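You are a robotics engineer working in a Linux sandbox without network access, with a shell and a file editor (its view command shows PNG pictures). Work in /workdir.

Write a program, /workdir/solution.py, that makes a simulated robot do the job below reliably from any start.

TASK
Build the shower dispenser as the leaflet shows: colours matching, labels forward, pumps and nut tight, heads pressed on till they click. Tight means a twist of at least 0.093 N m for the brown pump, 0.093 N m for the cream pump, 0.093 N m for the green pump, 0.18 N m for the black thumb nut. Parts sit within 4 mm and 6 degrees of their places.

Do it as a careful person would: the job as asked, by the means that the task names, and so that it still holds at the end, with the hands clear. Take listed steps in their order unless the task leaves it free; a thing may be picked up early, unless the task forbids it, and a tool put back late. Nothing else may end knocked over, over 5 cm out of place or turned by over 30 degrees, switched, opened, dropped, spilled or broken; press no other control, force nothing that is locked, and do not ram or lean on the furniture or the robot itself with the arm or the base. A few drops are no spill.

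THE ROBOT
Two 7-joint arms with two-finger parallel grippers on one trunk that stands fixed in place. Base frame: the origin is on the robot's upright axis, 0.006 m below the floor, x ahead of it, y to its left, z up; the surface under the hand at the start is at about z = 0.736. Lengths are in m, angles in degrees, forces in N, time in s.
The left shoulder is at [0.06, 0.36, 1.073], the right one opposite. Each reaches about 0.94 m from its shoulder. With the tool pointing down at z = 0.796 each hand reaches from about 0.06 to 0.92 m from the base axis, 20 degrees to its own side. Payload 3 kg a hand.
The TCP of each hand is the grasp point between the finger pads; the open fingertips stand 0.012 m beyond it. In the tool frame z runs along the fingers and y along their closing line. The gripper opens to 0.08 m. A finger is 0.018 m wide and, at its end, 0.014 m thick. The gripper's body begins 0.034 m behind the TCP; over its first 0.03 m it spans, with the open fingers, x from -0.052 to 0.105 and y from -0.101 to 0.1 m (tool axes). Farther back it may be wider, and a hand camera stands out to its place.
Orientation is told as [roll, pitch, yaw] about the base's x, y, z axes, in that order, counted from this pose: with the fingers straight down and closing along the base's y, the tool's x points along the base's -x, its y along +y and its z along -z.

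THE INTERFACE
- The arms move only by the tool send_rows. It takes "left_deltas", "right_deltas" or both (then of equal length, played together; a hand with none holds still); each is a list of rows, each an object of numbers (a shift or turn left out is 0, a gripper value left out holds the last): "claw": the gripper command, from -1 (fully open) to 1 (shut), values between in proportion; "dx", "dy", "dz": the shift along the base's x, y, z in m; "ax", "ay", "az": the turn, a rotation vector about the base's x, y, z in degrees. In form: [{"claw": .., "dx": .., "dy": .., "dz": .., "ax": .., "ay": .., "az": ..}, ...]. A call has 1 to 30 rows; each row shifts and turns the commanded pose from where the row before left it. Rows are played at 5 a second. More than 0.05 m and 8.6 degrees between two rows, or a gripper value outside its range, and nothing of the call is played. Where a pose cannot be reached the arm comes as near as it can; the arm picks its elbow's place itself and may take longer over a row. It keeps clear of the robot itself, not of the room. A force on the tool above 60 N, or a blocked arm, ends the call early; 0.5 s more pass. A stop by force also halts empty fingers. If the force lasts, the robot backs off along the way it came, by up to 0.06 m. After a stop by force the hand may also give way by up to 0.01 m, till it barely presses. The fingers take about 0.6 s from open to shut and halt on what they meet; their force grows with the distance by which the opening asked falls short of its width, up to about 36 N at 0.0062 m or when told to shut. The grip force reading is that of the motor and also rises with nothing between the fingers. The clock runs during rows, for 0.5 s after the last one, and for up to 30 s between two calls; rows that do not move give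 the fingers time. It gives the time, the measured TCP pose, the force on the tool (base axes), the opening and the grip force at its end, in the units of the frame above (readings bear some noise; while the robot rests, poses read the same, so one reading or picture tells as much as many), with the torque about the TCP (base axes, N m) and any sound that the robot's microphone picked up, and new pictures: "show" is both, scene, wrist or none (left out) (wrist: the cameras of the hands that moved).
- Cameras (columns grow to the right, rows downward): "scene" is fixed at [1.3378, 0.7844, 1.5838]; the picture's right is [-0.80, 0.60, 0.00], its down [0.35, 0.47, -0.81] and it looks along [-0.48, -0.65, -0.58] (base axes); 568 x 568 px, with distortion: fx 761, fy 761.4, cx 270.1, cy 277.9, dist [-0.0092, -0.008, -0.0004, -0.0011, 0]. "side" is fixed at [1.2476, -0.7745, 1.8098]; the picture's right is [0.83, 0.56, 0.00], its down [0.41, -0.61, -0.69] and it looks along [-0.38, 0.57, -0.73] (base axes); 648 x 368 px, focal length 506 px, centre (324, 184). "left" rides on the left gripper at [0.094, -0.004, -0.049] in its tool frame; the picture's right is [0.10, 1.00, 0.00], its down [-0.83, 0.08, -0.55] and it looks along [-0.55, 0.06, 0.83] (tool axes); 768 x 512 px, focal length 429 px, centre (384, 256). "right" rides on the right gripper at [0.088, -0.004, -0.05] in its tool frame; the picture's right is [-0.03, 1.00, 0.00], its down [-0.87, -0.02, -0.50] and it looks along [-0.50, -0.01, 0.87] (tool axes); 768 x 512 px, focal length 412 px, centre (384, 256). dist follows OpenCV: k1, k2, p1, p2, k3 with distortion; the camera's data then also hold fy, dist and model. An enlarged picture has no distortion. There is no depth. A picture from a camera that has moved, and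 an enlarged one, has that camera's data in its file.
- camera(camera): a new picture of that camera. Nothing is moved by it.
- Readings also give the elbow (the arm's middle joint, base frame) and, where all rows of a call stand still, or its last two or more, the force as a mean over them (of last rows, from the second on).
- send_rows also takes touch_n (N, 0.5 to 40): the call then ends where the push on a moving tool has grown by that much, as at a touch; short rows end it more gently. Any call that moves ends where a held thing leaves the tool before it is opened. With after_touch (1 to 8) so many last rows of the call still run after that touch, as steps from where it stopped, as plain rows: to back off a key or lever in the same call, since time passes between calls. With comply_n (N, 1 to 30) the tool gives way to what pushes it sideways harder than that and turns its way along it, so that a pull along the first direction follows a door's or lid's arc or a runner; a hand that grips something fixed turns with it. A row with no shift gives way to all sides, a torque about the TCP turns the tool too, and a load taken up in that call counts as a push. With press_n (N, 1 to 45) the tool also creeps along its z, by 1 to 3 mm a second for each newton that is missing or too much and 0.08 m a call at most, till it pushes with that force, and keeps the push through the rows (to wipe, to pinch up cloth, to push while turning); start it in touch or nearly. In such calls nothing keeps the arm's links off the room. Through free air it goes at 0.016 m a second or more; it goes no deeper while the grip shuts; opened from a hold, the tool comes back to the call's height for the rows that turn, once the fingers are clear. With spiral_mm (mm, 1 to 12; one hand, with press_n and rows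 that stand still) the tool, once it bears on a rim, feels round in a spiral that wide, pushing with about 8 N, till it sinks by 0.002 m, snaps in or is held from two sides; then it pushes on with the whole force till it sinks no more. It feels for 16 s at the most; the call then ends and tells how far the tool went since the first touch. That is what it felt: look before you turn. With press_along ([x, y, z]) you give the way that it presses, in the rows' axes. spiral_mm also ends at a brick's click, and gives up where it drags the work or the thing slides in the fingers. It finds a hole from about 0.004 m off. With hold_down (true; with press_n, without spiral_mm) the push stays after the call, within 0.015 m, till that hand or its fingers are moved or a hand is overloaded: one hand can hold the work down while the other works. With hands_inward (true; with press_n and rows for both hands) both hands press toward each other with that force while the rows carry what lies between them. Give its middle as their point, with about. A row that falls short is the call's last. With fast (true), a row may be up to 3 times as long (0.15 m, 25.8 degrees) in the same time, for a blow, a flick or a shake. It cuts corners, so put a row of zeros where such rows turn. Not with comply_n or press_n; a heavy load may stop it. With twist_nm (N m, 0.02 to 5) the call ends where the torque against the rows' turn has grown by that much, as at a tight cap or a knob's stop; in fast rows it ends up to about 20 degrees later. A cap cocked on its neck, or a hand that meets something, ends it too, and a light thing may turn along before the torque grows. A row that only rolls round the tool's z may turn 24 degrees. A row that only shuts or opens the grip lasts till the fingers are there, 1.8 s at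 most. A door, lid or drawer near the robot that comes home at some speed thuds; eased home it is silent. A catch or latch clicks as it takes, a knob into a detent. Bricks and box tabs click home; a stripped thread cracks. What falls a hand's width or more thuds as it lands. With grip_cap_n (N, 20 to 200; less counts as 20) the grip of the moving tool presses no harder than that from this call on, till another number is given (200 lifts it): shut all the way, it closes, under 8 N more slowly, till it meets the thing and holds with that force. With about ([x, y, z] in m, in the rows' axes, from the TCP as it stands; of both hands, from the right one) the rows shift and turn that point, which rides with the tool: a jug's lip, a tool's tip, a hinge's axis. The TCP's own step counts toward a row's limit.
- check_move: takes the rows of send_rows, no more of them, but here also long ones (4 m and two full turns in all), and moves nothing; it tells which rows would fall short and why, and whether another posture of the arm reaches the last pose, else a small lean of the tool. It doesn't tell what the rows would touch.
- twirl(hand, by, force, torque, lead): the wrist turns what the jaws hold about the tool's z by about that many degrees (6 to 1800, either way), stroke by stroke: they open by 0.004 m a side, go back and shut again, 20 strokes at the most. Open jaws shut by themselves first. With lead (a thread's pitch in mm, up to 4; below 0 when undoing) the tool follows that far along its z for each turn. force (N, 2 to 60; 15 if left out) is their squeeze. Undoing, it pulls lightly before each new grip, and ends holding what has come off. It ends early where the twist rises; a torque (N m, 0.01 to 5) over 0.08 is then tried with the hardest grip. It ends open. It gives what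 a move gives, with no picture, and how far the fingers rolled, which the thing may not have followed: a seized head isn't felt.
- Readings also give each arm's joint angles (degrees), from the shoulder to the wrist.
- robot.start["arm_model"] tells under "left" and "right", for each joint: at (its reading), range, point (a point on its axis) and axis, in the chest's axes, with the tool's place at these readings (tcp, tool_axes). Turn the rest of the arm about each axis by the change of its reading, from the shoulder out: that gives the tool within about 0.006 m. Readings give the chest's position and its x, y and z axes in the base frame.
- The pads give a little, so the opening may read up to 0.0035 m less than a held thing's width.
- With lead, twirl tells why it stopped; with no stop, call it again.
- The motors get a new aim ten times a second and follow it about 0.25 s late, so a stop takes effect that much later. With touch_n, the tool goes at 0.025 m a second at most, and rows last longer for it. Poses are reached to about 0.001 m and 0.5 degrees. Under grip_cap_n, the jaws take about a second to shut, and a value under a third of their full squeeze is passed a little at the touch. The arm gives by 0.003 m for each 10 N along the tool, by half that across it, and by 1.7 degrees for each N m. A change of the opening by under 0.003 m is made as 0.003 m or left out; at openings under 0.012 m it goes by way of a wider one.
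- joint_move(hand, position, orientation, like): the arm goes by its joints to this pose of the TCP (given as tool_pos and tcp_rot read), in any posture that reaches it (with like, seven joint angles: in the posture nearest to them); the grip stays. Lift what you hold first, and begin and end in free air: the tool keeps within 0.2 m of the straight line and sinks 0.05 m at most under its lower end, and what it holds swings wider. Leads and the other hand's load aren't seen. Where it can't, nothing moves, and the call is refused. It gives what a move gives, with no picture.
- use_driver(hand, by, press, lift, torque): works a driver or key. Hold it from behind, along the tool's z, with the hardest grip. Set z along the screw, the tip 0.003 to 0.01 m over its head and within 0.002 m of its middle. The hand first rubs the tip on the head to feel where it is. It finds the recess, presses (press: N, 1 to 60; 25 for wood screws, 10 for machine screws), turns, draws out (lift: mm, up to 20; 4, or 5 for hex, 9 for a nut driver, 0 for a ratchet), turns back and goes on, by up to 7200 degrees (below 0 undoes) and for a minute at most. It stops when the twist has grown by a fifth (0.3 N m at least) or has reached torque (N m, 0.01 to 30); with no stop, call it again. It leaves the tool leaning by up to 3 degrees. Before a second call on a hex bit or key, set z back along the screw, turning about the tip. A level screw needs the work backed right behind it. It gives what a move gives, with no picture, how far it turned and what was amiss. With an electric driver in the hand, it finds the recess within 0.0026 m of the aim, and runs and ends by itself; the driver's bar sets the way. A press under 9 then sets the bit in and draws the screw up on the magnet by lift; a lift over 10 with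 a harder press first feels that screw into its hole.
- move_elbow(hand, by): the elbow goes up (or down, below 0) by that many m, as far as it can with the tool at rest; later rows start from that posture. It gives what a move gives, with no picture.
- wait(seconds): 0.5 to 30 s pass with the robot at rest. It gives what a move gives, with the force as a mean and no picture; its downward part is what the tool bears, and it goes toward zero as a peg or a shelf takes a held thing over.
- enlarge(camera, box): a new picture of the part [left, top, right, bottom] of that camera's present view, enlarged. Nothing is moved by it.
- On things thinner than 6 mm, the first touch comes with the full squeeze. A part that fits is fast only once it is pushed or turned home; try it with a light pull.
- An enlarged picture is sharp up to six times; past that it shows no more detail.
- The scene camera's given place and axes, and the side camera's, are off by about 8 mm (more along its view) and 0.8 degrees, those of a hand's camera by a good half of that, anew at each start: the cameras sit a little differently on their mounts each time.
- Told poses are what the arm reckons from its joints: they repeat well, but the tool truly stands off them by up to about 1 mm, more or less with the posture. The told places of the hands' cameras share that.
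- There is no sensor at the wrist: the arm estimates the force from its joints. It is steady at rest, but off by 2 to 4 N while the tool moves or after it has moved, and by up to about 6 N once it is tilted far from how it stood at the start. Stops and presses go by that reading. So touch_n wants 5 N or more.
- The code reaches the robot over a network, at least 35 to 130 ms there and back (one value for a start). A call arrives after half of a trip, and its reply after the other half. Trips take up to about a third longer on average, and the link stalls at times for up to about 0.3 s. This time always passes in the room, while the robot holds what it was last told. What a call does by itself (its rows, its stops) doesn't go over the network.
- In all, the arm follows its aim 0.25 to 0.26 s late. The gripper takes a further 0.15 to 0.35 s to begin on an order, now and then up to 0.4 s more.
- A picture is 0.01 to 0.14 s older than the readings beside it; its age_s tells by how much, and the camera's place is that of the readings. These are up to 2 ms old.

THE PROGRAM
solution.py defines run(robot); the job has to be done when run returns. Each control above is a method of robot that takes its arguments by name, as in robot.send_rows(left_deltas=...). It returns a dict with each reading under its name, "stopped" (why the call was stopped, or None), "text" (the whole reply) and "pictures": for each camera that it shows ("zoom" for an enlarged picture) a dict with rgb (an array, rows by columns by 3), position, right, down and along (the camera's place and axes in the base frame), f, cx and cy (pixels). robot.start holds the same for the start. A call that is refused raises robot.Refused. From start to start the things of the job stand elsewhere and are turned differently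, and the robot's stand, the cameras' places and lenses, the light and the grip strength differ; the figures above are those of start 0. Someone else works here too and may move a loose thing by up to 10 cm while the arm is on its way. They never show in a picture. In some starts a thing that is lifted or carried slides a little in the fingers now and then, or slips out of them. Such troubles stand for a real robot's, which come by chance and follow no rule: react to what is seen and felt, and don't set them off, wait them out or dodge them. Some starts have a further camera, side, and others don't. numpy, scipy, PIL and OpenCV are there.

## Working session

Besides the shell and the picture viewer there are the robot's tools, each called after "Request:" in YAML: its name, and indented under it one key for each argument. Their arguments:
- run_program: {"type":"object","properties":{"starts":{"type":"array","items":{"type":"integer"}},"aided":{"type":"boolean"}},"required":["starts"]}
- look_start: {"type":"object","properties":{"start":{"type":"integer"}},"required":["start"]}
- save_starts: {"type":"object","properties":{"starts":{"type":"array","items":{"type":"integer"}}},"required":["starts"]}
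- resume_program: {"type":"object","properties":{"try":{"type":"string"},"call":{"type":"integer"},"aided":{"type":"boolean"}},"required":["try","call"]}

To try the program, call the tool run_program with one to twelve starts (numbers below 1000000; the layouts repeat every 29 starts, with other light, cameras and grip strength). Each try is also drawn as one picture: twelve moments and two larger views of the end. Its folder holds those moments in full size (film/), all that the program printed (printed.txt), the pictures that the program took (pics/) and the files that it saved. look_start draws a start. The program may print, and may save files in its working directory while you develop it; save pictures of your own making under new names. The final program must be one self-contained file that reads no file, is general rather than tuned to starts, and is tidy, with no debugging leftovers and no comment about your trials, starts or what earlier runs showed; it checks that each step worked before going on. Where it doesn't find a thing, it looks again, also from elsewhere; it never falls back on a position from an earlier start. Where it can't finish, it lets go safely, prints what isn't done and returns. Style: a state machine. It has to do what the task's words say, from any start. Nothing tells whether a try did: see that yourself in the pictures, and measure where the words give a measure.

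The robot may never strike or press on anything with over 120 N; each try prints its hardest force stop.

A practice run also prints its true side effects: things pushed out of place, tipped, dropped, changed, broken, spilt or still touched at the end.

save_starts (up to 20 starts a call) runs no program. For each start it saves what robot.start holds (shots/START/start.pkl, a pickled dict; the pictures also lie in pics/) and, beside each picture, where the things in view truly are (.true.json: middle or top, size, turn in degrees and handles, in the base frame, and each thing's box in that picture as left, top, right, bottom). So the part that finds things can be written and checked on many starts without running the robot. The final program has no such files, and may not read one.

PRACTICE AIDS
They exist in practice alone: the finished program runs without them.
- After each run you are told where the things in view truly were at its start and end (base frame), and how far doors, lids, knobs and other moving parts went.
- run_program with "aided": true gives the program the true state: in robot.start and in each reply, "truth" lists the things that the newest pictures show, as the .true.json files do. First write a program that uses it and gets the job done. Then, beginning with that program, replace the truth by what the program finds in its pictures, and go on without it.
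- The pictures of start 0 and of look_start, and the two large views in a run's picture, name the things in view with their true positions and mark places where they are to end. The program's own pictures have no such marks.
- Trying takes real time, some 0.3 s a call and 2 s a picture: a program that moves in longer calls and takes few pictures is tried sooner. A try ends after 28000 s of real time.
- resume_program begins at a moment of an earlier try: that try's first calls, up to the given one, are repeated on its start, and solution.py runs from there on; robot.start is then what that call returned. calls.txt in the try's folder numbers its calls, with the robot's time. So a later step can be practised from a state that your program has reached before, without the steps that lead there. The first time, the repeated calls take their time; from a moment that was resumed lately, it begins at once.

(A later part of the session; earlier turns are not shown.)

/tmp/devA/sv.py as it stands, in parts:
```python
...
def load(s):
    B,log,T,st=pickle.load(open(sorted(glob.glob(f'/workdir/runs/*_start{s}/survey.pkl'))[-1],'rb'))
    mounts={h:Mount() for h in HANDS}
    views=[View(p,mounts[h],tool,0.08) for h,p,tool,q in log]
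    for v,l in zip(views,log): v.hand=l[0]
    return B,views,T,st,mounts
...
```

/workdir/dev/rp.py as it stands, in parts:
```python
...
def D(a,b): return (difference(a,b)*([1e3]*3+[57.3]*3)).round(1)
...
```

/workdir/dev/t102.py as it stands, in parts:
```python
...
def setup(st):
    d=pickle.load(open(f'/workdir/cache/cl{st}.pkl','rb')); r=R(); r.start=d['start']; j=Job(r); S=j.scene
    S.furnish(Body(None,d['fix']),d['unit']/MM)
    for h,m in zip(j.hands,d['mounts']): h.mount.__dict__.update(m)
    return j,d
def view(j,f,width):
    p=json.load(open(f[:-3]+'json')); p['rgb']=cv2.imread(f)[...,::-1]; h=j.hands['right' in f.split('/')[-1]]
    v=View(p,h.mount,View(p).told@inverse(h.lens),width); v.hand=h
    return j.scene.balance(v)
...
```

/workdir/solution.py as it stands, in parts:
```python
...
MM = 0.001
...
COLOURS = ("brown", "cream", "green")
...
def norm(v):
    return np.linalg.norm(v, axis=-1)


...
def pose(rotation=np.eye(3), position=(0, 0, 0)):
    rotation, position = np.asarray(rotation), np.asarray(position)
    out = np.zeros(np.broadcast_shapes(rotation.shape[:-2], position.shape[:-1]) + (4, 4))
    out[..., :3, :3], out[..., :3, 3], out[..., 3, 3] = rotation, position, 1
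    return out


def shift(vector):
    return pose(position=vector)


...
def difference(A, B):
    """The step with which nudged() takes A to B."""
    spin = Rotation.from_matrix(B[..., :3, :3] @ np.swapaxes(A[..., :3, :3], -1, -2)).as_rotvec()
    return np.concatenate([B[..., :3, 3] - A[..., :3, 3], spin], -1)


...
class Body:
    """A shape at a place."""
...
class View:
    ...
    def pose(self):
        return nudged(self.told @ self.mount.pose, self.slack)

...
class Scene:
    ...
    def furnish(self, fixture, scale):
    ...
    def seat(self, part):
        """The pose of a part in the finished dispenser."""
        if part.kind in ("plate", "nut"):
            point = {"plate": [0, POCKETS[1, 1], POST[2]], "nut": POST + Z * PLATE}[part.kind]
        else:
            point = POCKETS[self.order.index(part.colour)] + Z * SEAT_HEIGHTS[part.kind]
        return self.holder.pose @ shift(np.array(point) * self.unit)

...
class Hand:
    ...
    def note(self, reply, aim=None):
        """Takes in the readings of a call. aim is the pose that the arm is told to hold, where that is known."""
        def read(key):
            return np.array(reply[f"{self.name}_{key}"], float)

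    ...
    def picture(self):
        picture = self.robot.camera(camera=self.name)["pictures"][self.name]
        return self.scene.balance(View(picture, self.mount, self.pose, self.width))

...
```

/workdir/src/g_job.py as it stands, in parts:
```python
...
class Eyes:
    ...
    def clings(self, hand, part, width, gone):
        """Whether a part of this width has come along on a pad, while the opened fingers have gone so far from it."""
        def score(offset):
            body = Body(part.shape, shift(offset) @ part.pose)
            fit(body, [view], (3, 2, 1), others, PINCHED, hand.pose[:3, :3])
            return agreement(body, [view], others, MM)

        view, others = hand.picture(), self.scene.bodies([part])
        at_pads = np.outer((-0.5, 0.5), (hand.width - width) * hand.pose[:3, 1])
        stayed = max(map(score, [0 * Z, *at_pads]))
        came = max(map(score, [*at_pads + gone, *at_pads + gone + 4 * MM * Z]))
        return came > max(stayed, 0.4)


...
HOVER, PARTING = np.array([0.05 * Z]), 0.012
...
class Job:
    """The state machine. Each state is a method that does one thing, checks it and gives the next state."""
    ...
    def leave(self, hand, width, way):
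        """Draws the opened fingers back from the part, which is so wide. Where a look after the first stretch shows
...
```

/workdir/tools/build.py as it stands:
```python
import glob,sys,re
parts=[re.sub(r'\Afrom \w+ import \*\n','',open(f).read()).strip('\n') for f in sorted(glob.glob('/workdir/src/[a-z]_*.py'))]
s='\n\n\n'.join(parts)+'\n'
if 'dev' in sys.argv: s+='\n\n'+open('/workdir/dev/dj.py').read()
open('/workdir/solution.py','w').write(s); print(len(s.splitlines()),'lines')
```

View /workdir/v/a.png

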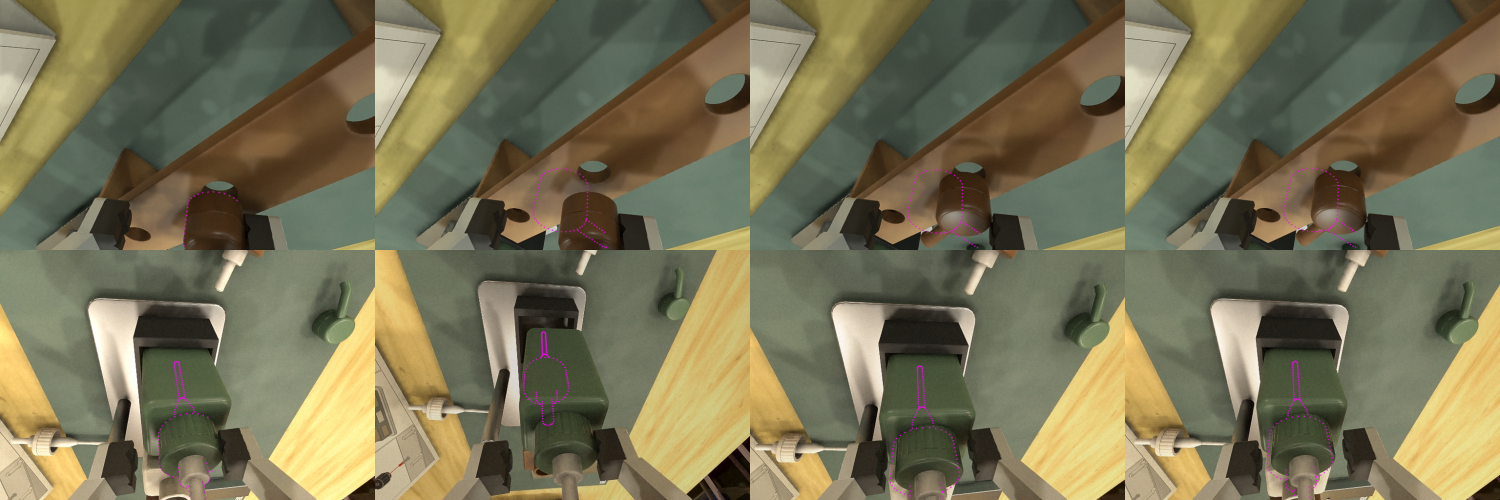

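```bash
cd /workdir && sed -i 's/return came > max(stayed, 0.4)/return came > max(stayed, 0.3)/' src/g_job.py && cat > dev/t103.py <<'EOF'
from t102 import *
import g_job
j,d=setup(5012); S=j.scene; part=S.parts['pump','green']; b=S.parts['bottle','green']; w=0.0406; w0=0.0297*d['unit']/MM
files=sorted(glob.glob('/workdir/runs/065*/pics/*.png'))[:2]+sorted(glob.glob('/workdir/runs/067*/pics/*.png'))[-2:]
vs=[view(j,f,w) for f in files]
for o in itertools.permutations(COLOURS):
    S.order=o
    if norm((S.seat(part)-vs[0].tool)[:2,3])<0.01: break
part.pose=S.seat(part); b.pose=S.seat(b); print(o,D(vs[0].tool,part.pose))
d['order']=o; pickle.dump(d,open('/workdir/cache/cl5012.pkl','wb'))
ag=agreement
for dz in (-3,0,3):
  part.pose=shift(dz*MM*Z)@S.seat(part)
  for v in vs:
    h=v.hand; h.pose,h.width=v.tool,w; h.picture=lambda v=v:v; sc=[]
    g_job.agreement=lambda *a:sc.append(ag(*a)) or sc[-1]
    r=j.eyes.clings(h,part,w0,difference(vs[0].tool,v.tool)[:3]); print(dz,r,np.round(sc,2),D(vs[0].tool,v.tool)[:3])
EOF
(cd dev && OPENBLAS_NUM_THREADS=1 python t103.py); python tools/build.py; cp solution.py final_v4.py; cat >> solution.py <<'EOF'


def run(robot):
    import pickle
    d = pickle.load(open('/workdir/cache/cl5012.pkl', 'rb'))
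    class P:
        start = d['start']
        def __getattr__(self, k): return getattr(robot, k)
    j = Job(P()); S = j.scene
    S.furnish(Body(None, d['fix']), d['unit'] / MM); S.order = d['order']
    for h, m in zip(j.hands, d['mounts']):
        h.mount.__dict__.update(m); h.note(robot.start)
    part = j.part = S.parts['pump', 'green']; b = S.parts['bottle', 'green']
    part.pose, b.pose = S.seat(part), S.seat(b)
    global agreement
    ag = agreement
    def agreement(*a):
        s = ag(*a); print(round(s, 2), end=' '); return s
    h = j.hands[0]
    print(j.leave(h, 29.7 * S.unit, HOVER), h.pose[:3, 3])
    h.picture()
EOF
```

```text
('brown', 'cream', 'green') [  1.1   0.1 -18.9 -52.4 171.7  -0.1]
-3 True [0.26 0.17 0.3  0.17 0.3  0.13 0.54] [0. 0. 0.]
-3 True [0.06 0.17 0.07 0.09 0.29 0.14 0.5 ] [ 1.2  0.4 49.8]
-3 False [0.74 0.13 0.14 0.11 0.18 0.13 0.25] [ 1.5  0.6 -7.1]
-3 False [0.74 0.23 0.19 0.21 0.23 0.25 0.22] [ 1.1  0.7 -0.5]
0 False [0.26 0.18 0.55 0.18 0.55 0.18 0.53] [0. 0. 0.]
0 True [0.07 0.12 0.09 0.13 0.5  0.13 0.46] [ 1.2  0.4 49.8]
0 False [0.74 0.12 0.12 0.14 0.24 0.13 0.11] [ 1.5  0.6 -7.1]
0 False [0.74 0.24 0.2  0.23 0.21 0.13 0.18] [ 1.1  0.7 -0.5]
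3 False [0.26 0.22 0.55 0.22 0.55 0.14 0.24] [0. 0. 0.]
3 True [0.09 0.14 0.09 0.14 0.49 0.12 0.19] [ 1.2  0.4 49.8]
3 False [0.74 0.12 0.19 0.11 0.14 0.25 0.09] [ 1.5  0.6 -7.1]
3 False [0.76 0.16 0.18 0.13 0.18 0.29 0.16] [ 1.1  0.7 -0.5]
2862 lines
```

Request:
resume_program:
  try: "063_start5012"
  call: 290

```text
start 5012: the program ran to its end; ended at 620 s after 9 calls; force stops 0; side effects: none; picture: runs/071_start5012/film.png
truly, at the start (base frame, m): brown dispenser bottle middle [0.727, -0.141, 0.789], turned 110.0 degrees; cream dispenser bottle middle [0.826, -0.279, 0.781], turned 2.0 degrees; green dispenser bottle middle [0.67, -0.094, 0.789], turned -124.0 degrees; lock plate middle [0.85, -0.121, 0.752], turned -161.0 degrees; brown pump middle [0.738, 0.261, 0.759], turned 79.0 degrees; cream pump middle [0.627, 0.004, 0.75], turned 7.0 degrees; green pump middle [0.542, 0.341, 0.759], turned -158.0 degrees; black thumb nut middle [0.761, 0.381, 0.751], turned -101.0 degrees; brown pump head middle [0.621, 0.084, 0.753], turned -104.0 degrees; cream pump head middle [0.687, 0.371, 0.753], turned -39.0 degrees; green pump head middle [0.829, 0.22, 0.753], turned -148.0 degrees; shower dispenser leaflet middle [0.465, 0.029, 0.862], turned 104.0 degrees; dispenser holder middle [0.717, 0.09, 0.803], turned 104.0 degrees; dispenser work board middle [0.746, 0.097, 0.774], turned 104.0 degrees
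truly, at the end (base frame, m): brown dispenser bottle middle [0.742, 0.034, 0.797], turned 103.0 degrees; cream dispenser bottle middle [0.729, 0.092, 0.797], turned 103.0 degrees; green dispenser bottle middle [0.715, 0.152, 0.797], turned 103.0 degrees; lock plate middle [0.85, -0.121, 0.752], turned -161.0 degrees; brown pump middle [0.733, 0.263, 0.757], turned 163.0 degrees; cream pump middle [0.627, 0.004, 0.75], turned 7.0 degrees; green pump middle [0.715, 0.152, 0.819], turned -66.0 degrees; black thumb nut middle [0.761, 0.381, 0.751], turned -101.0 degrees; brown pump head middle [0.788, 0.325, 0.753], turned -60.0 degrees; cream pump head middle [0.687, 0.371, 0.753], turned -39.0 degrees; green pump head middle [0.829, 0.22, 0.753], turned -148.0 degrees; dispenser holder middle [0.718, 0.09, 0.803], turned 103.0 degrees; dispenser work board middle [0.746, 0.097, 0.774], turned 104.0 degrees; shower dispenser leaflet middle [0.465, 0.029, 0.862], turned 104.0 degrees
0.18 0.22 0.15 0.23 0.6 0.19 0.6 The green pump sticks to a finger and is stripped off.
0.69 0.32 0.24 0.2 0.18 0.28 0.23 True [0.7142 0.1527 0.8999]
```

```bash
cd /workdir && python tools/build.py && cmp solution.py final_v4.py && echo "solution = v4"; awk 'length>120' solution.py; grep -n "pickle\|open(" solution.py; ls RESUME* WRONGLABEL SURVEY STOP 2>/dev/null; python -c "import ast;ast.parse(open('solution.py').read())" && tail -5 solution.py
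```

```text
2862 lines
solution = v4


def run(robot):
    job = Job(robot)
    job.run(job.survey)
```

Request:
run_program:
  starts: [5016,5017,5018,5019,5020,5021,5022,5023]

```text
start 5016: the program ran to its end; ended at 1986 s after 950 calls; force stops 0; side effects: none; picture: runs/072_start5016/film.png
truly, at the start (base frame, m): brown dispenser bottle middle [0.641, -0.174, 0.786], turned -52.0 degrees; cream dispenser bottle middle [0.523, -0.285, 0.777], turned 54.0 degrees; green dispenser bottle middle [0.638, -0.255, 0.786], turned -67.0 degrees; lock plate middle [0.845, -0.228, 0.748], turned 122.0 degrees; brown pump middle [0.769, 0.056, 0.755], turned 144.0 degrees; cream pump middle [0.646, 0.111, 0.755], turned 50.0 degrees; green pump middle [0.665, 0.196, 0.755], turned -104.0 degrees; black thumb nut middle [0.758, 0.179, 0.748], turned 142.0 degrees; brown pump head middle [0.56, 0.117, 0.75], turned -11.0 degrees; cream pump head middle [0.709, 0.29, 0.75], turned -162.0 degrees; green pump head middle [0.555, 0.237, 0.75], turned -126.0 degrees; blue pyjama top middle [0.642, -0.586, 0.768], its own corners (two of the hem, then the upper outer ends) [[0.635, -0.507, 0.738], [0.645, -0.579, 0.737], [0.545, -0.638, 0.737], [0.717, -0.529, 0.737]], the middle of its top edge [0.621, -0.671, 0.741], 21% lying open; pyjama basket middle [0.632, -0.583, 0.775], turned -178.0 degrees; shower dispenser leaflet middle [0.419, -0.026, 0.862], turned 87.0 degrees; dispenser holder middle [0.667, -0.027, 0.8], turned 92.0 degrees; dispenser work board middle [0.696, -0.026, 0.77], turned 92.0 degrees
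truly, at the end (base frame, m): brown dispenser bottle middle [0.68, -0.088, 0.793], turned 91.0 degrees; cream dispenser bottle middle [0.679, -0.027, 0.793], turned 92.0 degrees; green dispenser bottle middle [0.678, 0.032, 0.793], turned 91.0 degrees; lock plate middle [0.661, -0.028, 0.852], turned 91.0 degrees; brown pump middle [0.68, -0.088, 0.816], turned 177.0 degrees; cream pump middle [0.679, -0.027, 0.816], turned 18.0 degrees; green pump middle [0.678, 0.032, 0.816], turned -160.0 degrees; black thumb nut middle [0.632, -0.029, 0.854], turned -43.0 degrees; brown pump head middle [0.693, -0.087, 0.869], turned 95.0 degrees; cream pump head middle [0.692, -0.027, 0.869], turned 92.0 degrees; green pump head middle [0.691, 0.031, 0.87], turned 91.0 degrees
Trouble: the cream bottle slipped out of the fingers
Trouble: the green head is not where it was
The brown head sticks to a finger and is stripped off.
The brown head sticks to a finger and is stripped off.
The brown head sticks to a finger and is stripped off.
The brown head sticks to a finger and is stripped off.
The brown head sticks to a finger and is stripped off.
The dispenser is built.

start 5017: the program ran to its end; ended at 1992 s after 940 calls; force stops 0; side effects: none; picture: runs/072_start5017/film.png
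truly, at the start (base frame, m): brown dispenser bottle middle [0.706, -0.245, 0.791], turned 164.0 degrees; cream dispenser bottle middle [0.668, -0.429, 0.767], turned -160.0 degrees; green dispenser bottle middle [0.763, -0.188, 0.791], turned -144.0 degrees; lock plate middle [0.885, -0.047, 0.753], turned -122.0 degrees; brown pump middle [0.797, 0.068, 0.758], turned -59.0 degrees; cream pump middle [0.581, 0.054, 0.751], turned 37.0 degrees; green pump middle [0.6, 0.195, 0.758], turned -56.0 degrees; black thumb nut middle [0.88, 0.155, 0.744], turned -157.0 degrees; brown pump head middle [0.71, 0.221, 0.754], turned -96.0 degrees; cream pump head middle [0.724, 0.287, 0.754], turned -102.0 degrees; green pump head middle [0.727, 0.145, 0.754], turned 70.0 degrees; shower dispenser leaflet middle [0.452, -0.058, 0.86], turned 96.0 degrees; dispenser holder middle [0.709, -0.029, 0.805], turned 96.0 degrees; dispenser work board middle [0.739, -0.026, 0.775], turned 96.0 degrees
truly, at the end (base frame, m): brown dispenser bottle middle [0.727, -0.09, 0.798], turned 95.0 degrees; cream dispenser bottle middle [0.72, -0.029, 0.798], turned 96.0 degrees; green dispenser bottle middle [0.714, 0.033, 0.798], turned 96.0 degrees; lock plate middle [0.703, -0.031, 0.858], turned 96.0 degrees; brown pump middle [0.727, -0.09, 0.821], turned 94.0 degrees; cream pump middle [0.72, -0.029, 0.821], turned -42.0 degrees; green pump middle [0.714, 0.033, 0.821], turned -152.0 degrees; black thumb nut middle [0.674, -0.033, 0.86], turned 7.0 degrees; brown pump head middle [0.74, -0.088, 0.876], turned 97.0 degrees; cream pump head middle [0.734, -0.027, 0.876], turned 97.0 degrees; green pump head middle [0.727, 0.034, 0.876], turned 96.0 degrees
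Trouble: the green head slipped out of the fingers
Trouble: the left arm was stopped: stopped (left hand): the held thing left the tool; the commanded pose is now the measured one
The dispenser is built.

start 5018: the program ran to its end; ended at 1985 s after 941 calls; force stops 0; side effects: none; picture: runs/072_start5018/film.png
truly, at the start (base frame, m): brown dispenser bottle middle [0.654, -0.174, 0.791], turned -39.0 degrees; cream dispenser bottle middle [0.738, -0.399, 0.782], turned 109.0 degrees; green dispenser bottle middle [0.65, -0.252, 0.791], turned 155.0 degrees; lock plate middle [0.898, -0.1, 0.75], turned 177.0 degrees; brown pump middle [0.565, 0.224, 0.76], turned -172.0 degrees; cream pump middle [0.544, 0.138, 0.752], turned -47.0 degrees; green pump middle [0.637, 0.229, 0.76], turned 99.0 degrees; black thumb nut middle [0.842, 0.209, 0.744], turned -146.0 degrees; brown pump head middle [0.509, 0.274, 0.746], turned -75.0 degrees; cream pump head middle [0.732, 0.11, 0.754], turned 75.0 degrees; green pump head middle [0.758, 0.013, 0.754], turned 144.0 degrees; shower dispenser leaflet middle [0.413, -0.036, 0.869], turned 94.0 degrees; dispenser holder middle [0.672, -0.016, 0.805], turned 94.0 degrees; dispenser work board middle [0.702, -0.014, 0.775], turned 94.0 degrees; blue pyjama top middle [0.674, -0.576, 0.772], its own corners (two of the hem, then the upper outer ends) [[0.664, -0.497, 0.742], [0.677, -0.568, 0.742], [0.58, -0.632, 0.741], [0.747, -0.515, 0.741]], the middle of its top edge [0.658, -0.661, 0.745], 21% lying open; pyjama basket middle [0.665, -0.573, 0.777], turned -176.0 degrees
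truly, at the end (base frame, m): brown dispenser bottle middle [0.688, -0.077, 0.798], turned 93.0 degrees; cream dispenser bottle middle [0.684, -0.016, 0.798], turned 93.0 degrees; green dispenser bottle middle [0.679, 0.046, 0.798], turned 93.0 degrees; lock plate middle [0.667, -0.017, 0.857], turned 94.0 degrees; brown pump middle [0.688, -0.077, 0.821], turned -131.0 degrees; cream pump middle [0.684, -0.016, 0.821], turned -57.0 degrees; green pump middle [0.679, 0.046, 0.821], turned -42.0 degrees; black thumb nut middle [0.638, -0.019, 0.86], turned -36.0 degrees; brown pump head middle [0.702, -0.076, 0.875], turned 95.0 degrees; cream pump head middle [0.697, -0.015, 0.875], turned 95.0 degrees; green pump head middle [0.692, 0.047, 0.875], turned 95.0 degrees
The green pump sticks to a finger and is stripped off.
The green pump sticks to a finger and is stripped off.
The green pump sticks to a finger and is stripped off.
The green pump sticks to a finger and is stripped off.
The green pump sticks to a finger and is stripped off.
Trouble: the green pump does not go into its place
The dispenser is built.

start 5019: the program ran to its end; ended at 1584 s after 728 calls; force stops 0; side effects: none; picture: runs/072_start5019/film.png
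truly, at the start (base frame, m): brown dispenser bottle middle [0.643, -0.194, 0.787], turned 156.0 degrees; cream dispenser bottle middle [0.535, -0.392, 0.782], turned 118.0 degrees; green dispenser bottle middle [0.562, -0.295, 0.787], turned -111.0 degrees; lock plate middle [0.751, -0.239, 0.747], turned 39.0 degrees; brown pump middle [0.573, 0.265, 0.753], turned -57.0 degrees; cream pump middle [0.678, 0.156, 0.753], turned -67.0 degrees; green pump middle [0.701, 0.238, 0.753], turned -91.0 degrees; black thumb nut middle [0.774, 0.134, 0.746], turned 16.0 degrees; brown pump head middle [0.814, 0.069, 0.748], turned 105.0 degrees; cream pump head middle [0.549, 0.059, 0.748], turned -120.0 degrees; green pump head middle [0.764, 0.038, 0.748], turned 166.0 degrees; dispenser holder middle [0.65, -0.001, 0.801], turned 87.0 degrees; shower dispenser leaflet middle [0.379, 0.047, 0.853], turned 87.0 degrees; dispenser work board middle [0.681, -0.002, 0.77], turned 87.0 degrees
truly, at the end (base frame, m): brown dispenser bottle middle [0.659, -0.067, 0.794], turned 86.0 degrees; cream dispenser bottle middle [0.662, -0.002, 0.794], turned 86.0 degrees; green dispenser bottle middle [0.665, 0.063, 0.794], turned 88.0 degrees; lock plate middle [0.643, -0.001, 0.856], turned 87.0 degrees; brown pump middle [0.659, -0.067, 0.818], turned -157.0 degrees; cream pump middle [0.662, -0.002, 0.818], turned -165.0 degrees; green pump middle [0.665, 0.063, 0.818], turned 27.0 degrees; black thumb nut middle [0.613, 0.0, 0.859], turned -119.0 degrees; brown pump head middle [0.673, -0.068, 0.875], turned 88.0 degrees; cream pump head middle [0.676, -0.003, 0.875], turned 88.0 degrees; green pump head middle [0.679, 0.062, 0.875], turned 88.0 degrees
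The brown pump sticks to a finger and is stripped off.
Trouble: the black nut does not go into its place
Trouble: the green head is not where it was
The dispenser is built.

start 5020: the program ran to its end; ended at 1887 s after 872 calls; force stops 0; side effects: none; picture: runs/072_start5020/film.png
truly, at the start (base frame, m): brown dispenser bottle middle [0.834, 0.269, 0.781], turned 104.0 degrees; cream dispenser bottle middle [0.815, 0.073, 0.781], turned -78.0 degrees; green dispenser bottle middle [0.826, 0.169, 0.781], turned 68.0 degrees; lock plate middle [0.556, 0.025, 0.74], turned -178.0 degrees; brown pump middle [0.77, -0.308, 0.748], turned 17.0 degrees; cream pump middle [0.675, -0.227, 0.748], turned -54.0 degrees; green pump middle [0.77, -0.372, 0.748], turned -19.0 degrees; black thumb nut middle [0.562, -0.275, 0.74], turned 37.0 degrees; brown pump head middle [0.549, -0.164, 0.742], turned -157.0 degrees; cream pump head middle [0.573, -0.099, 0.742], turned -148.0 degrees; green pump head middle [0.825, -0.058, 0.742], turned 180.0 degrees; dispenser work board middle [0.686, -0.057, 0.764], turned -97.0 degrees; dispenser holder middle [0.718, -0.06, 0.796], turned -97.0 degrees; blue pyjama top middle [0.82, 0.49, 0.759], its own corners (two of the hem, then the upper outer ends) [[0.816, 0.41, 0.728], [0.816, 0.483, 0.728], [0.924, 0.527, 0.728], [0.738, 0.444, 0.728]], the middle of its top edge [0.853, 0.571, 0.732], 21% lying open
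truly, at the end (base frame, m): brown dispenser bottle middle [0.714, 0.006, 0.789], turned -97.0 degrees; cream dispenser bottle middle [0.707, -0.059, 0.789], turned -98.0 degrees; green dispenser bottle middle [0.7, -0.124, 0.789], turned -97.0 degrees; lock plate middle [0.727, -0.063, 0.852], turned -97.0 degrees; brown pump middle [0.714, 0.006, 0.813], turned -179.0 degrees; cream pump middle [0.707, -0.059, 0.813], turned 67.0 degrees; green pump middle [0.7, -0.124, 0.813], turned -172.0 degrees; black thumb nut middle [0.756, -0.065, 0.854], turned -99.0 degrees; brown pump head middle [0.7, 0.008, 0.871], turned -97.0 degrees; cream pump head middle [0.693, -0.057, 0.871], turned -97.0 degrees; green pump head middle [0.686, -0.123, 0.871], turned -97.0 degrees
Trouble: the steel plate does not go into its place
The dispenser is built.

start 5021: the program ran to its end; ended at 2223 s after 1023 calls; force stops 0; side effects: none; picture: runs/072_start5021/film.png
truly, at the start (base frame, m): brown dispenser bottle middle [0.646, -0.265, 0.752], turned -43.0 degrees; cream dispenser bottle middle [0.824, -0.355, 0.78], turned 41.0 degrees; green dispenser bottle middle [0.768, -0.124, 0.785], turned 94.0 degrees; lock plate middle [0.895, -0.214, 0.745], turned -79.0 degrees; brown pump middle [0.78, 0.222, 0.751], turned 39.0 degrees; cream pump middle [0.577, 0.204, 0.742], turned -153.0 degrees; green pump middle [0.846, 0.179, 0.751], turned -140.0 degrees; black thumb nut middle [0.816, 0.346, 0.745], turned -164.0 degrees; brown pump head middle [0.567, 0.282, 0.739], turned -77.0 degrees; cream pump head middle [0.841, 0.074, 0.747], turned -3.0 degrees; green pump head middle [0.647, -0.1, 0.738], turned -160.0 degrees; shower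 dispenser leaflet middle [0.499, -0.019, 0.863], turned 101.0 degrees; dispenser holder middle [0.753, 0.03, 0.799], turned 101.0 degrees; dispenser work board middle [0.784, 0.036, 0.769], turned 101.0 degrees
truly, at the end (base frame, m): brown dispenser bottle middle [0.776, -0.031, 0.792], turned 99.0 degrees; cream dispenser bottle middle [0.765, 0.031, 0.792], turned 100.0 degrees; green dispenser bottle middle [0.753, 0.095, 0.792], turned 100.0 degrees; lock plate middle [0.748, 0.028, 0.854], turned 101.0 degrees; brown pump middle [0.776, -0.031, 0.816], turned 67.0 degrees; cream pump middle [0.765, 0.031, 0.816], turned -175.0 degrees; green pump middle [0.753, 0.095, 0.816], turned 7.0 degrees; black thumb nut middle [0.717, 0.023, 0.857], turned -90.0 degrees; brown pump head middle [0.79, -0.029, 0.873], turned 100.0 degrees; cream pump head middle [0.778, 0.034, 0.873], turned 100.0 degrees; green pump head middle [0.767, 0.097, 0.873], turned 101.0 degrees
Trouble: the fingers did not get the cream pump
The dispenser is built.

start 5022: the program ran to its end; ended at 1931 s after 889 calls; force stops 0; side effects: none; picture: runs/072_start5022/film.png
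truly, at the start (base frame, m): brown dispenser bottle middle [0.78, 0.292, 0.79], turned -169.0 degrees; cream dispenser bottle middle [0.847, 0.36, 0.756], turned -99.0 degrees; green dispenser bottle middle [0.705, 0.221, 0.79], turned -50.0 degrees; lock plate middle [0.58, 0.342, 0.75], turned 123.0 degrees; brown pump middle [0.626, -0.026, 0.757], turned -10.0 degrees; cream pump middle [0.8, 0.06, 0.757], turned 29.0 degrees; green pump middle [0.56, -0.115, 0.757], turned -4.0 degrees; black thumb nut middle [0.594, -0.26, 0.749], turned -43.0 degrees; brown pump head middle [0.727, -0.251, 0.751], turned 179.0 degrees; cream pump head middle [0.859, -0.158, 0.744], turned -177.0 degrees; green pump head middle [0.688, -0.196, 0.751], turned 23.0 degrees; dispenser holder middle [0.701, 0.05, 0.804], turned -82.0 degrees; dispenser work board middle [0.67, 0.046, 0.773], turned -82.0 degrees; blue pyjama top middle [0.664, 0.608, 0.768], its own corners (two of the hem, then the upper outer ends) [[0.679, 0.531, 0.738], [0.661, 0.601, 0.738], [0.755, 0.67, 0.737], [0.595, 0.544, 0.737]], the middle of its top edge [0.676, 0.695, 0.741], 21% lying open
truly, at the end (base frame, m): brown dispenser bottle middle [0.661, 0.114, 0.797], turned -88.0 degrees; cream dispenser bottle middle [0.667, 0.048, 0.797], turned -86.0 degrees; green dispenser bottle middle [0.672, -0.016, 0.797], turned -87.0 degrees; lock plate middle [0.684, 0.051, 0.86], turned -86.0 degrees; brown pump middle [0.661, 0.114, 0.822], turned -117.0 degrees; cream pump middle [0.667, 0.048, 0.822], turned -165.0 degrees; green pump middle [0.672, -0.016, 0.822], turned -130.0 degrees; black thumb nut middle [0.716, 0.052, 0.862], turned 56.0 degrees; brown pump head middle [0.648, 0.112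, 0.879], turned -85.0 degrees; cream pump head middle [0.653, 0.047, 0.879], turned -85.0 degrees; green pump head middle [0.658, -0.017, 0.879], turned -84.0 degrees
Trouble: the cream head is not where it was
The dispenser is built.

start 5023: the program ran to its end; ended at 1983 s after 892 calls; force stops 0; side effects: none; picture: runs/072_start5023/film.png
truly, at the start (base frame, m): brown dispenser bottle middle [0.525, -0.436, 0.783], turned -153.0 degrees; cream dispenser bottle middle [0.621, -0.529, 0.783], turned 92.0 degrees; green dispenser bottle middle [0.572, -0.346, 0.783], turned 49.0 degrees; lock plate middle [0.809, -0.317, 0.743], turned 73.0 degrees; brown pump middle [0.647, 0.055, 0.75], turned -100.0 degrees; cream pump middle [0.599, -0.068, 0.75], turned 10.0 degrees; green pump middle [0.85, -0.152, 0.75], turned -97.0 degrees; black thumb nut middle [0.895, -0.09, 0.742], turned 152.0 degrees; brown pump head middle [0.768, 0.098, 0.744], turned -109.0 degrees; cream pump head middle [0.726, -0.029, 0.744], turned -53.0 degrees; green pump head middle [0.807, -0.1, 0.744], turned -52.0 degrees; dispenser holder middle [0.693, -0.192, 0.798], turned 75.0 degrees; shower dispenser leaflet middle [0.443, -0.125, 0.867], turned 75.0 degrees; dispenser work board middle [0.724, -0.2, 0.767], turned 75.0 degrees; blue pyjama top middle [0.512, -0.721, 0.761], its own corners (two of the hem, then the upper outer ends) [[0.528, -0.644, 0.731], [0.517, -0.716, 0.731], [0.404, -0.744, 0.73], [0.601, -0.688, 0.73]], the middle of its top edge [0.468, -0.797, 0.734], 21% lying open; pyjama basket middle [0.504, -0.716, 0.769], turned 165.0 degrees
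truly, at the end (base frame, m): brown dispenser bottle middle [0.671, -0.252, 0.791], turned 76.0 degrees; cream dispenser bottle middle [0.685, -0.188, 0.791], turned 77.0 degrees; green dispenser bottle middle [0.698, -0.124, 0.791], turned 76.0 degrees; lock plate middle [0.665, -0.183, 0.854], turned 78.0 degrees; brown pump middle [0.671, -0.252, 0.816], turned -58.0 degrees; cream pump middle [0.685, -0.188, 0.816], turned 85.0 degrees; green pump middle [0.698, -0.124, 0.816], turned -22.0 degrees; black thumb nut middle [0.636, -0.178, 0.857], turned 71.0 degrees; brown pump head middle [0.685, -0.255, 0.873], turned 78.0 degrees; cream pump head middle [0.698, -0.19, 0.873], turned 78.0 degrees; green pump head middle [0.712, -0.126, 0.873], turned 79.0 degrees
Trouble: the fingers did not get the cream pump
The cream pump sticks to a finger and is stripped off.
The cream pump sticks to a finger and is stripped off.
The cream pump sticks to a finger and is stripped off.
The cream pump sticks to a finger and is stripped off.
The cream pump sticks to a finger and is stripped off.
The dispenser is built.
```

```bash
cd /workdir && cat tools/ends.py && python tools/ends.py 072 && cp v/a.png v/ends.png; cat > tools/stk.py <<'EOF'
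import glob,sys,cv2,numpy as np
rows=[]
for d in sorted(glob.glob(f'/workdir/runs/{sys.argv[1]}_*')):
    if 'sticks' not in open(d+'/printed.txt').read(): continue
    L=[l.split() for l in open(d+'/calls.txt')]; kinds=''.join({'camera':'c','send_rows':'s'}.get(l[3],'x') for l in L)
    files=sorted((f for f in glob.glob(d+'/pics/*.png') if not f.split('/')[-1].startswith('000_')),key=lambda f:int(f.split('/')[-1].split('_')[0]))
    F=dict(zip([i for i,k in enumerate(kinds) if k=='c'],files))
    import re
    for m in re.finditer('c(ssssc)+sx',kinds):
        idx=[i for i in range(m.start(),m.end()) if kinds[i]=='c']; prev=max(i for i in F if i<idx[0]); nxt=min(i for i in F if i>idx[-1])
        if kinds[idx[0]-1]!='s': continue
        print(d,[L[i][0] for i in idx])
        I=[cv2.resize(cv2.imread(F[i]),(384,256),interpolation=cv2.INTER_AREA) for i in (prev,idx[0],idx[-1],nxt)]
        r=np.hstack(I); cv2.putText(r,d.split('/')[-1]+' '+L[idx[0]][0],(5,20),0,0.6,(0,0,255),2); rows.append(r)
cv2.imwrite('/workdir/v/a.png',np.vstack(rows))
EOF
python tools/stk.py 072; ls v | head -20
```

```text
# ends.py NNN: last two hand pictures of each try
import glob,sys,cv2,numpy as np
T=[]
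for d in sorted(glob.glob(f'/workdir/runs/{sys.argv[1]}*')):
    fs=sorted(glob.glob(d+'/pics/*.png'),key=lambda f:int(f.split('/')[-1].split('_')[0]))[-2:]
    for f in fs:
        im=cv2.imread(f)[60:500,130:640]; im=cv2.resize(im,(440,380),interpolation=cv2.INTER_AREA)
        cv2.putText(im,d.split('start')[-1],(5,20),0,0.7,(0,0,255),2); T.append(im)
while len(T)%4: T.append(0*T[0])
cv2.imwrite('/workdir/v/a.png',np.vstack([np.hstack(T[k:k+4]) for k in range(0,len(T),4)]))
a.png
b.png
b1.png
b2.png
b3.png
c0.png
c1.png
ends.png
scenes0.png
scenes1.png
scenes2.png
scenes3.png
scenes4.png
top1.png
top2.png
z.pngTraceback (most recent call last):
  File "/workdir/tools/stk.py", line 15, in <module>
    cv2.imwrite('/workdir/v/a.png',np.vstack(rows))
                                   ~~~~~~~~~^^^^^^
    return _nx.concatenate(arrs, 0, dtype=dtype, casting=casting)
           ~~~~~~~~~~~~~~~^^^^^^^^^^^^^^^^^^^^^^^^^^^^^^^^^^^^^^^
ValueError: need at least one array to concatenate
```

View /workdir/v/a.png

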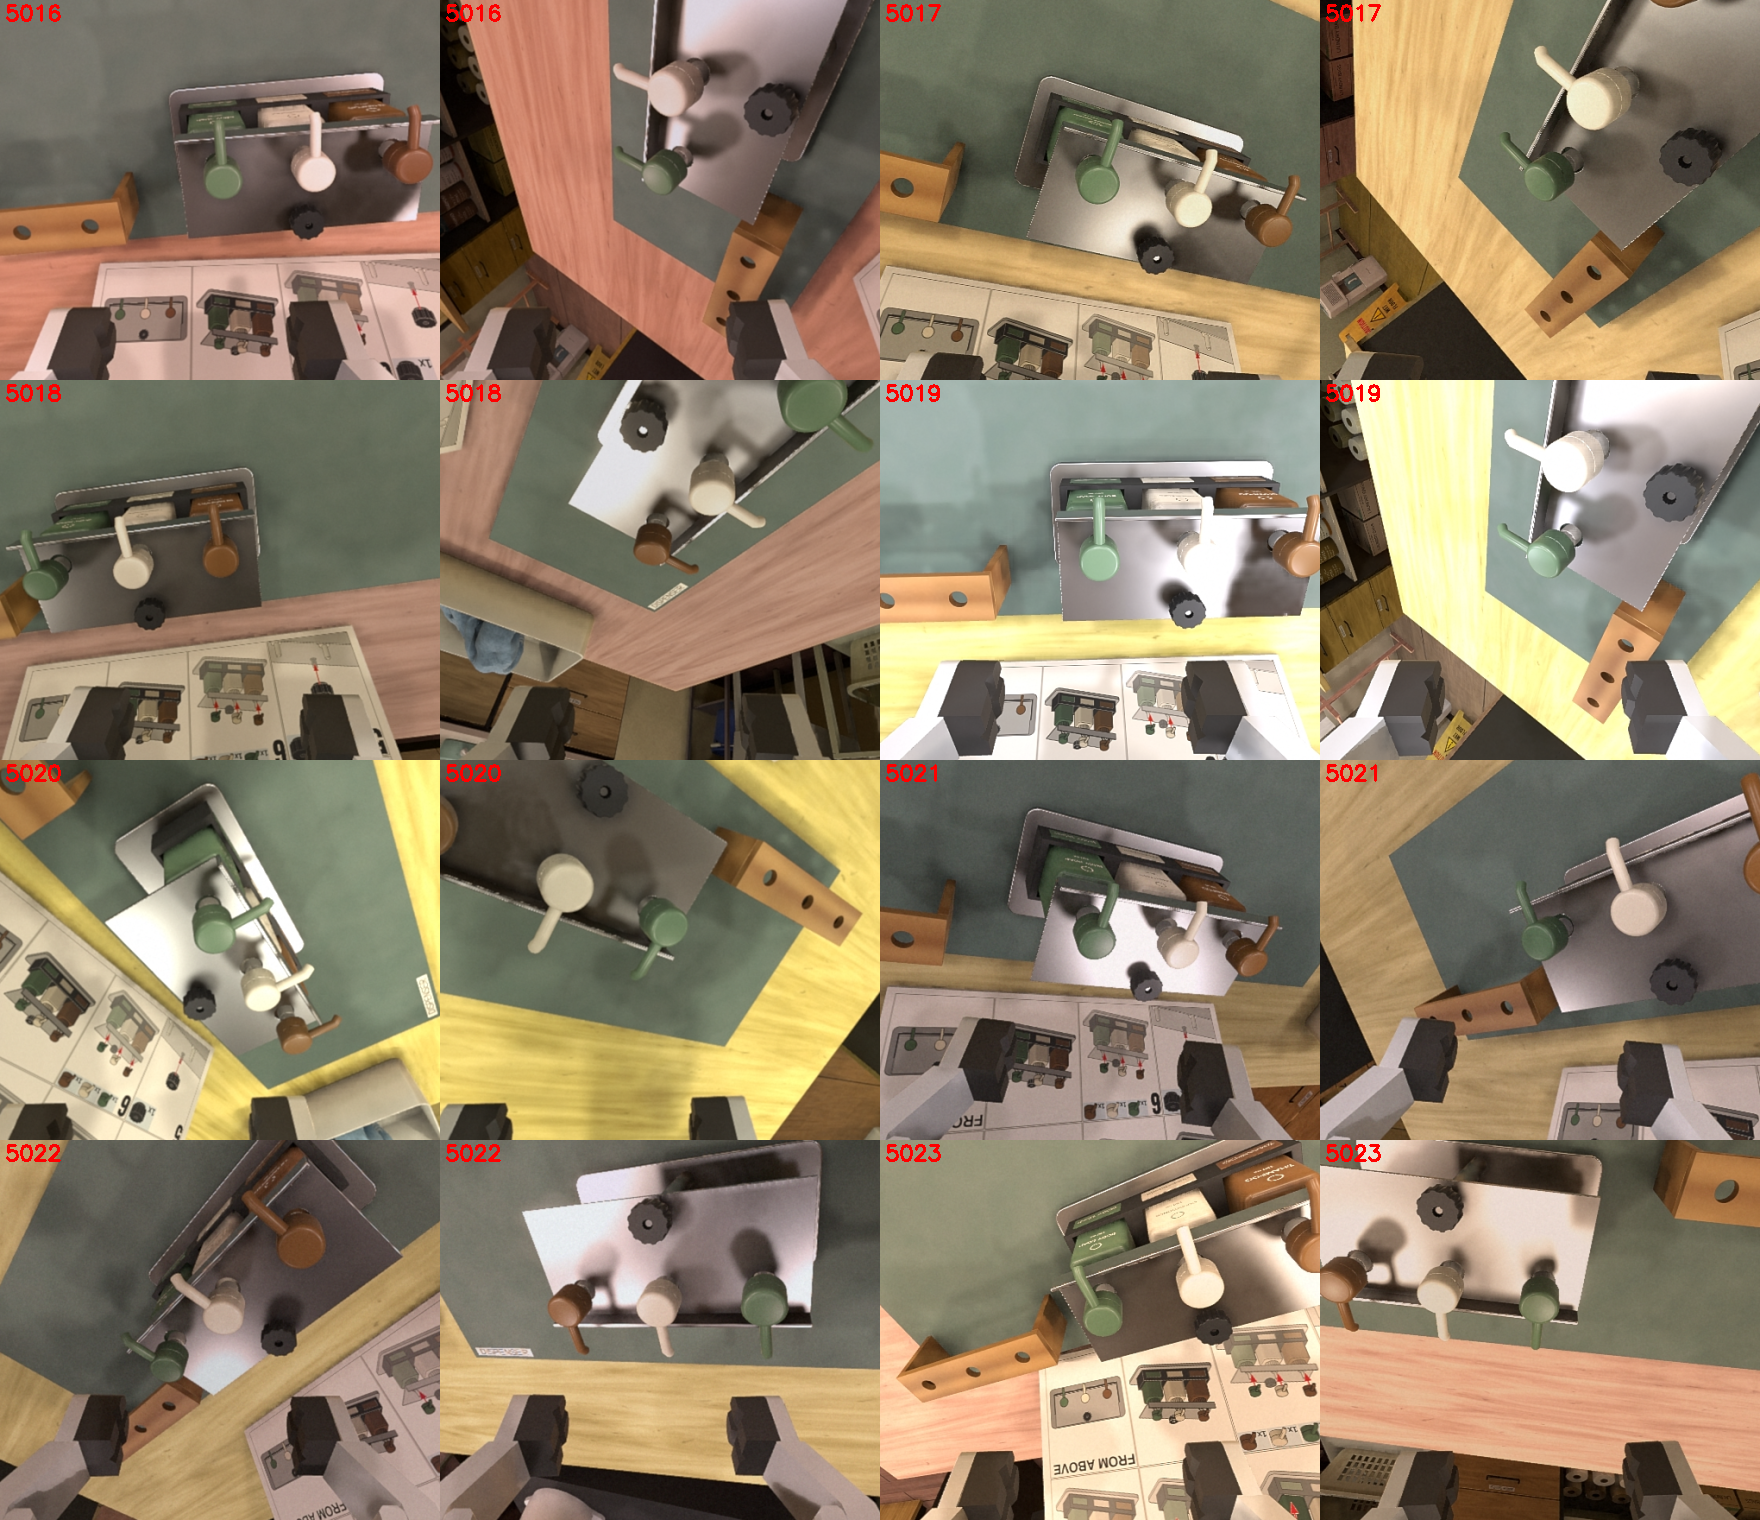

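```bash
cd /workdir && sed -i "s/'c(ssssc)+sx'/'c(ssssc)+(s|ssss)x'/" tools/stk.py && python tools/stk.py 072
```

```text
/workdir/runs/072_start5016 ['823', '828', '833', '838', '843']
```

View /workdir/v/a.png

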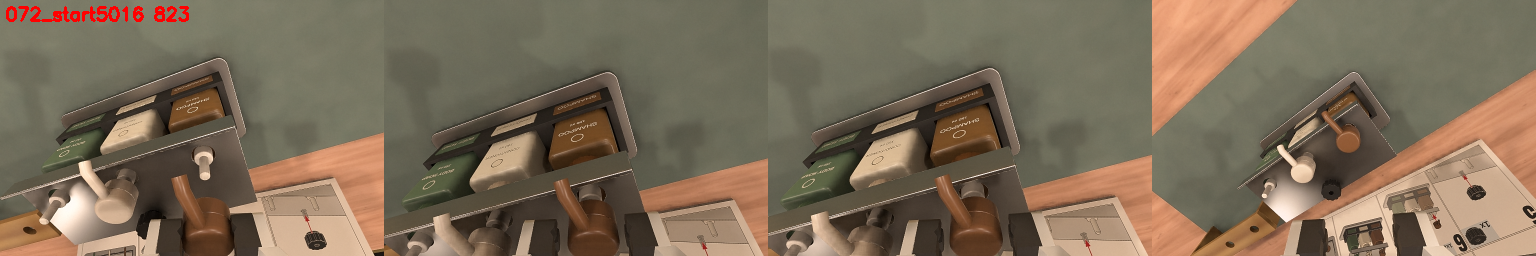

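```bash
cd /workdir && sed -i "s/'c(ssssc)+(s|ssss)x'/'c(ssssc)+'/" tools/stk.py && python tools/stk.py 072
```

```text
/workdir/runs/072_start5016 ['67', '72']
/workdir/runs/072_start5016 ['96', '101']
/workdir/runs/072_start5016 ['130', '135']
/workdir/runs/072_start5016 ['185', '190']
/workdir/runs/072_start5016 ['216', '221']
/workdir/runs/072_start5016 ['252', '257']
/workdir/runs/072_start5016 ['311', '316']
/workdir/runs/072_start5016 ['352', '357']
/workdir/runs/072_start5016 ['406', '411']
/workdir/runs/072_start5016 ['443', '448']
/workdir/runs/072_start5016 ['497', '502']
/workdir/runs/072_start5016 ['526', '531']
/workdir/runs/072_start5016 ['571', '576']
/workdir/runs/072_start5016 ['640', '645']
/workdir/runs/072_start5016 ['675', '680']
/workdir/runs/072_start5016 ['745', '750']
/workdir/runs/072_start5016 ['787', '792']
/workdir/runs/072_start5016 ['823', '828', '833', '838', '843']
/workdir/runs/072_start5016 ['911', '916']
/workdir/runs/072_start5018 ['51', '56']
/workdir/runs/072_start5018 ['121', '126']
/workdir/runs/072_start5018 ['154', '159']
/workdir/runs/072_start5018 ['192', '197']
/workdir/runs/072_start5018 ['225', '230']
/workdir/runs/072_start5018 ['257', '262']
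/workdir/runs/072_start5018 ['290', '295']
/workdir/runs/072_start5018 ['343', '348']
/workdir/runs/072_start5018 ['394', '399']
/workdir/runs/072_start5018 ['466', '471']
/workdir/runs/072_start5018 ['519', '524']
/workdir/runs/072_start5018 ['599', '604']
/workdir/runs/072_start5018 ['653', '658']
/workdir/runs/072_start5018 ['687', '692']
/workdir/runs/072_start5018 ['757', '762']
/workdir/runs/072_start5018 ['796', '801']
/workdir/runs/072_start5018 ['839', '844']
/workdir/runs/072_start5018 ['893', '898']
/workdir/runs/072_start5019 ['48', '53']
/workdir/runs/072_start5019 ['77', '82']
/workdir/runs/072_start5019 ['115', '120']
/workdir/runs/072_start5019 ['157', '162']
/workdir/runs/072_start5019 ['230', '235']
/workdir/runs/072_start5019 ['293', '298']
/workdir/runs/072_start5019 ['344', '349']
/workdir/runs/072_start5019 ['413', '418']
/workdir/runs/072_start5019 ['461', '466']
/workdir/runs/072_start5019 ['571', '576']
/workdir/runs/072_start5019 ['615', '620']
/workdir/runs/072_start5019 ['689', '694']
/workdir/runs/072_start5023 ['98', '103']
/workdir/runs/072_start5023 ['132', '137']
/workdir/runs/072_start5023 ['163', '168']
/workdir/runs/072_start5023 ['199', '204']
/workdir/runs/072_start5023 ['238', '243']
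/workdir/runs/072_start5023 ['273', '278']
/workdir/runs/072_start5023 ['346', '351']
/workdir/runs/072_start5023 ['407', '412']
/workdir/runs/072_start5023 ['465', '470']
/workdir/runs/072_start5023 ['504', '509']
/workdir/runs/072_start5023 ['577', '582']
/workdir/runs/072_start5023 ['619', '624']
/workdir/runs/072_start5023 ['692', '697']
/workdir/runs/072_start5023 ['739', '744']
/workdir/runs/072_start5023 ['766', '771']
/workdir/runs/072_start5023 ['819', '824']
/workdir/runs/072_start5023 ['848', '853']
```

View /workdir/v/a.png

```text
read_image /workdir/v/a.png failed: ret.returncode=1, ret.stderr=b'convert: the picture is 1536x16896 pixels; each side may be at most 4096\n'
```

```bash
cd /workdir && cat > tools/stk.py <<'EOF'
import glob,sys,cv2,numpy as np,re,json
rows=[]
for d in sorted(glob.glob(f'/workdir/runs/{sys.argv[1]}_*')):
    if 'stick' not in open(d+'/printed.txt').read(): continue
    L=[l.split() for l in open(d+'/calls.txt')]; kinds=''.join({'camera':'c','send_rows':'s'}.get(l[3].strip(':,'),'x') for l in L)
    files=sorted((f for f in glob.glob(d+'/pics/*.png') if not f.split('/')[-1].startswith('000_')),key=lambda f:int(f.split('/')[-1].split('_')[0]))
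    C=[i for i,k in enumerate(kinds) if k=='c']; P=np.array([json.load(open(f[:-3]+'json'))['position'] for f in files])
    same=''.join('1' if np.linalg.norm(a-b)<0.002 and 'x' not in kinds[i:j] else '0' for a,b,i,j in zip(P,P[1:],C,C[1:]))
    for m in re.finditer('1+',same):
        a,b=m.start(),m.end(); print(d,[L[C[i]][0] for i in range(a-1,b+2)])
        I=[cv2.resize(cv2.imread(files[i]),(384,256),interpolation=cv2.INTER_AREA) for i in (a-1,a,b,b+1)]
        r=np.hstack(I); cv2.putText(r,d.split('/')[-1]+' '+L[C[a]][0],(5,20),0,0.6,(0,0,255),2); rows.append(r)
cv2.imwrite('/workdir/v/a.png',np.vstack(rows[:8]))
EOF
python tools/stk.py 072
```

```text
/workdir/runs/072_start5016 ['823', '828', '833', '838', '843', '849']
/workdir/runs/072_start5016 ['858', '864', '868', '896']
/workdir/runs/072_start5018 ['83', '87', '91', '100']
/workdir/runs/072_start5018 ['487', '492', '497', '502']
/workdir/runs/072_start5018 ['497', '502', '507', '514']
/workdir/runs/072_start5018 ['524', '532', '555', '558']
/workdir/runs/072_start5019 ['320', '325', '330', '333']
/workdir/runs/072_start5019 ['480', '487', '510', '514']
/workdir/runs/072_start5023 ['380', '385', '390', '398']
```

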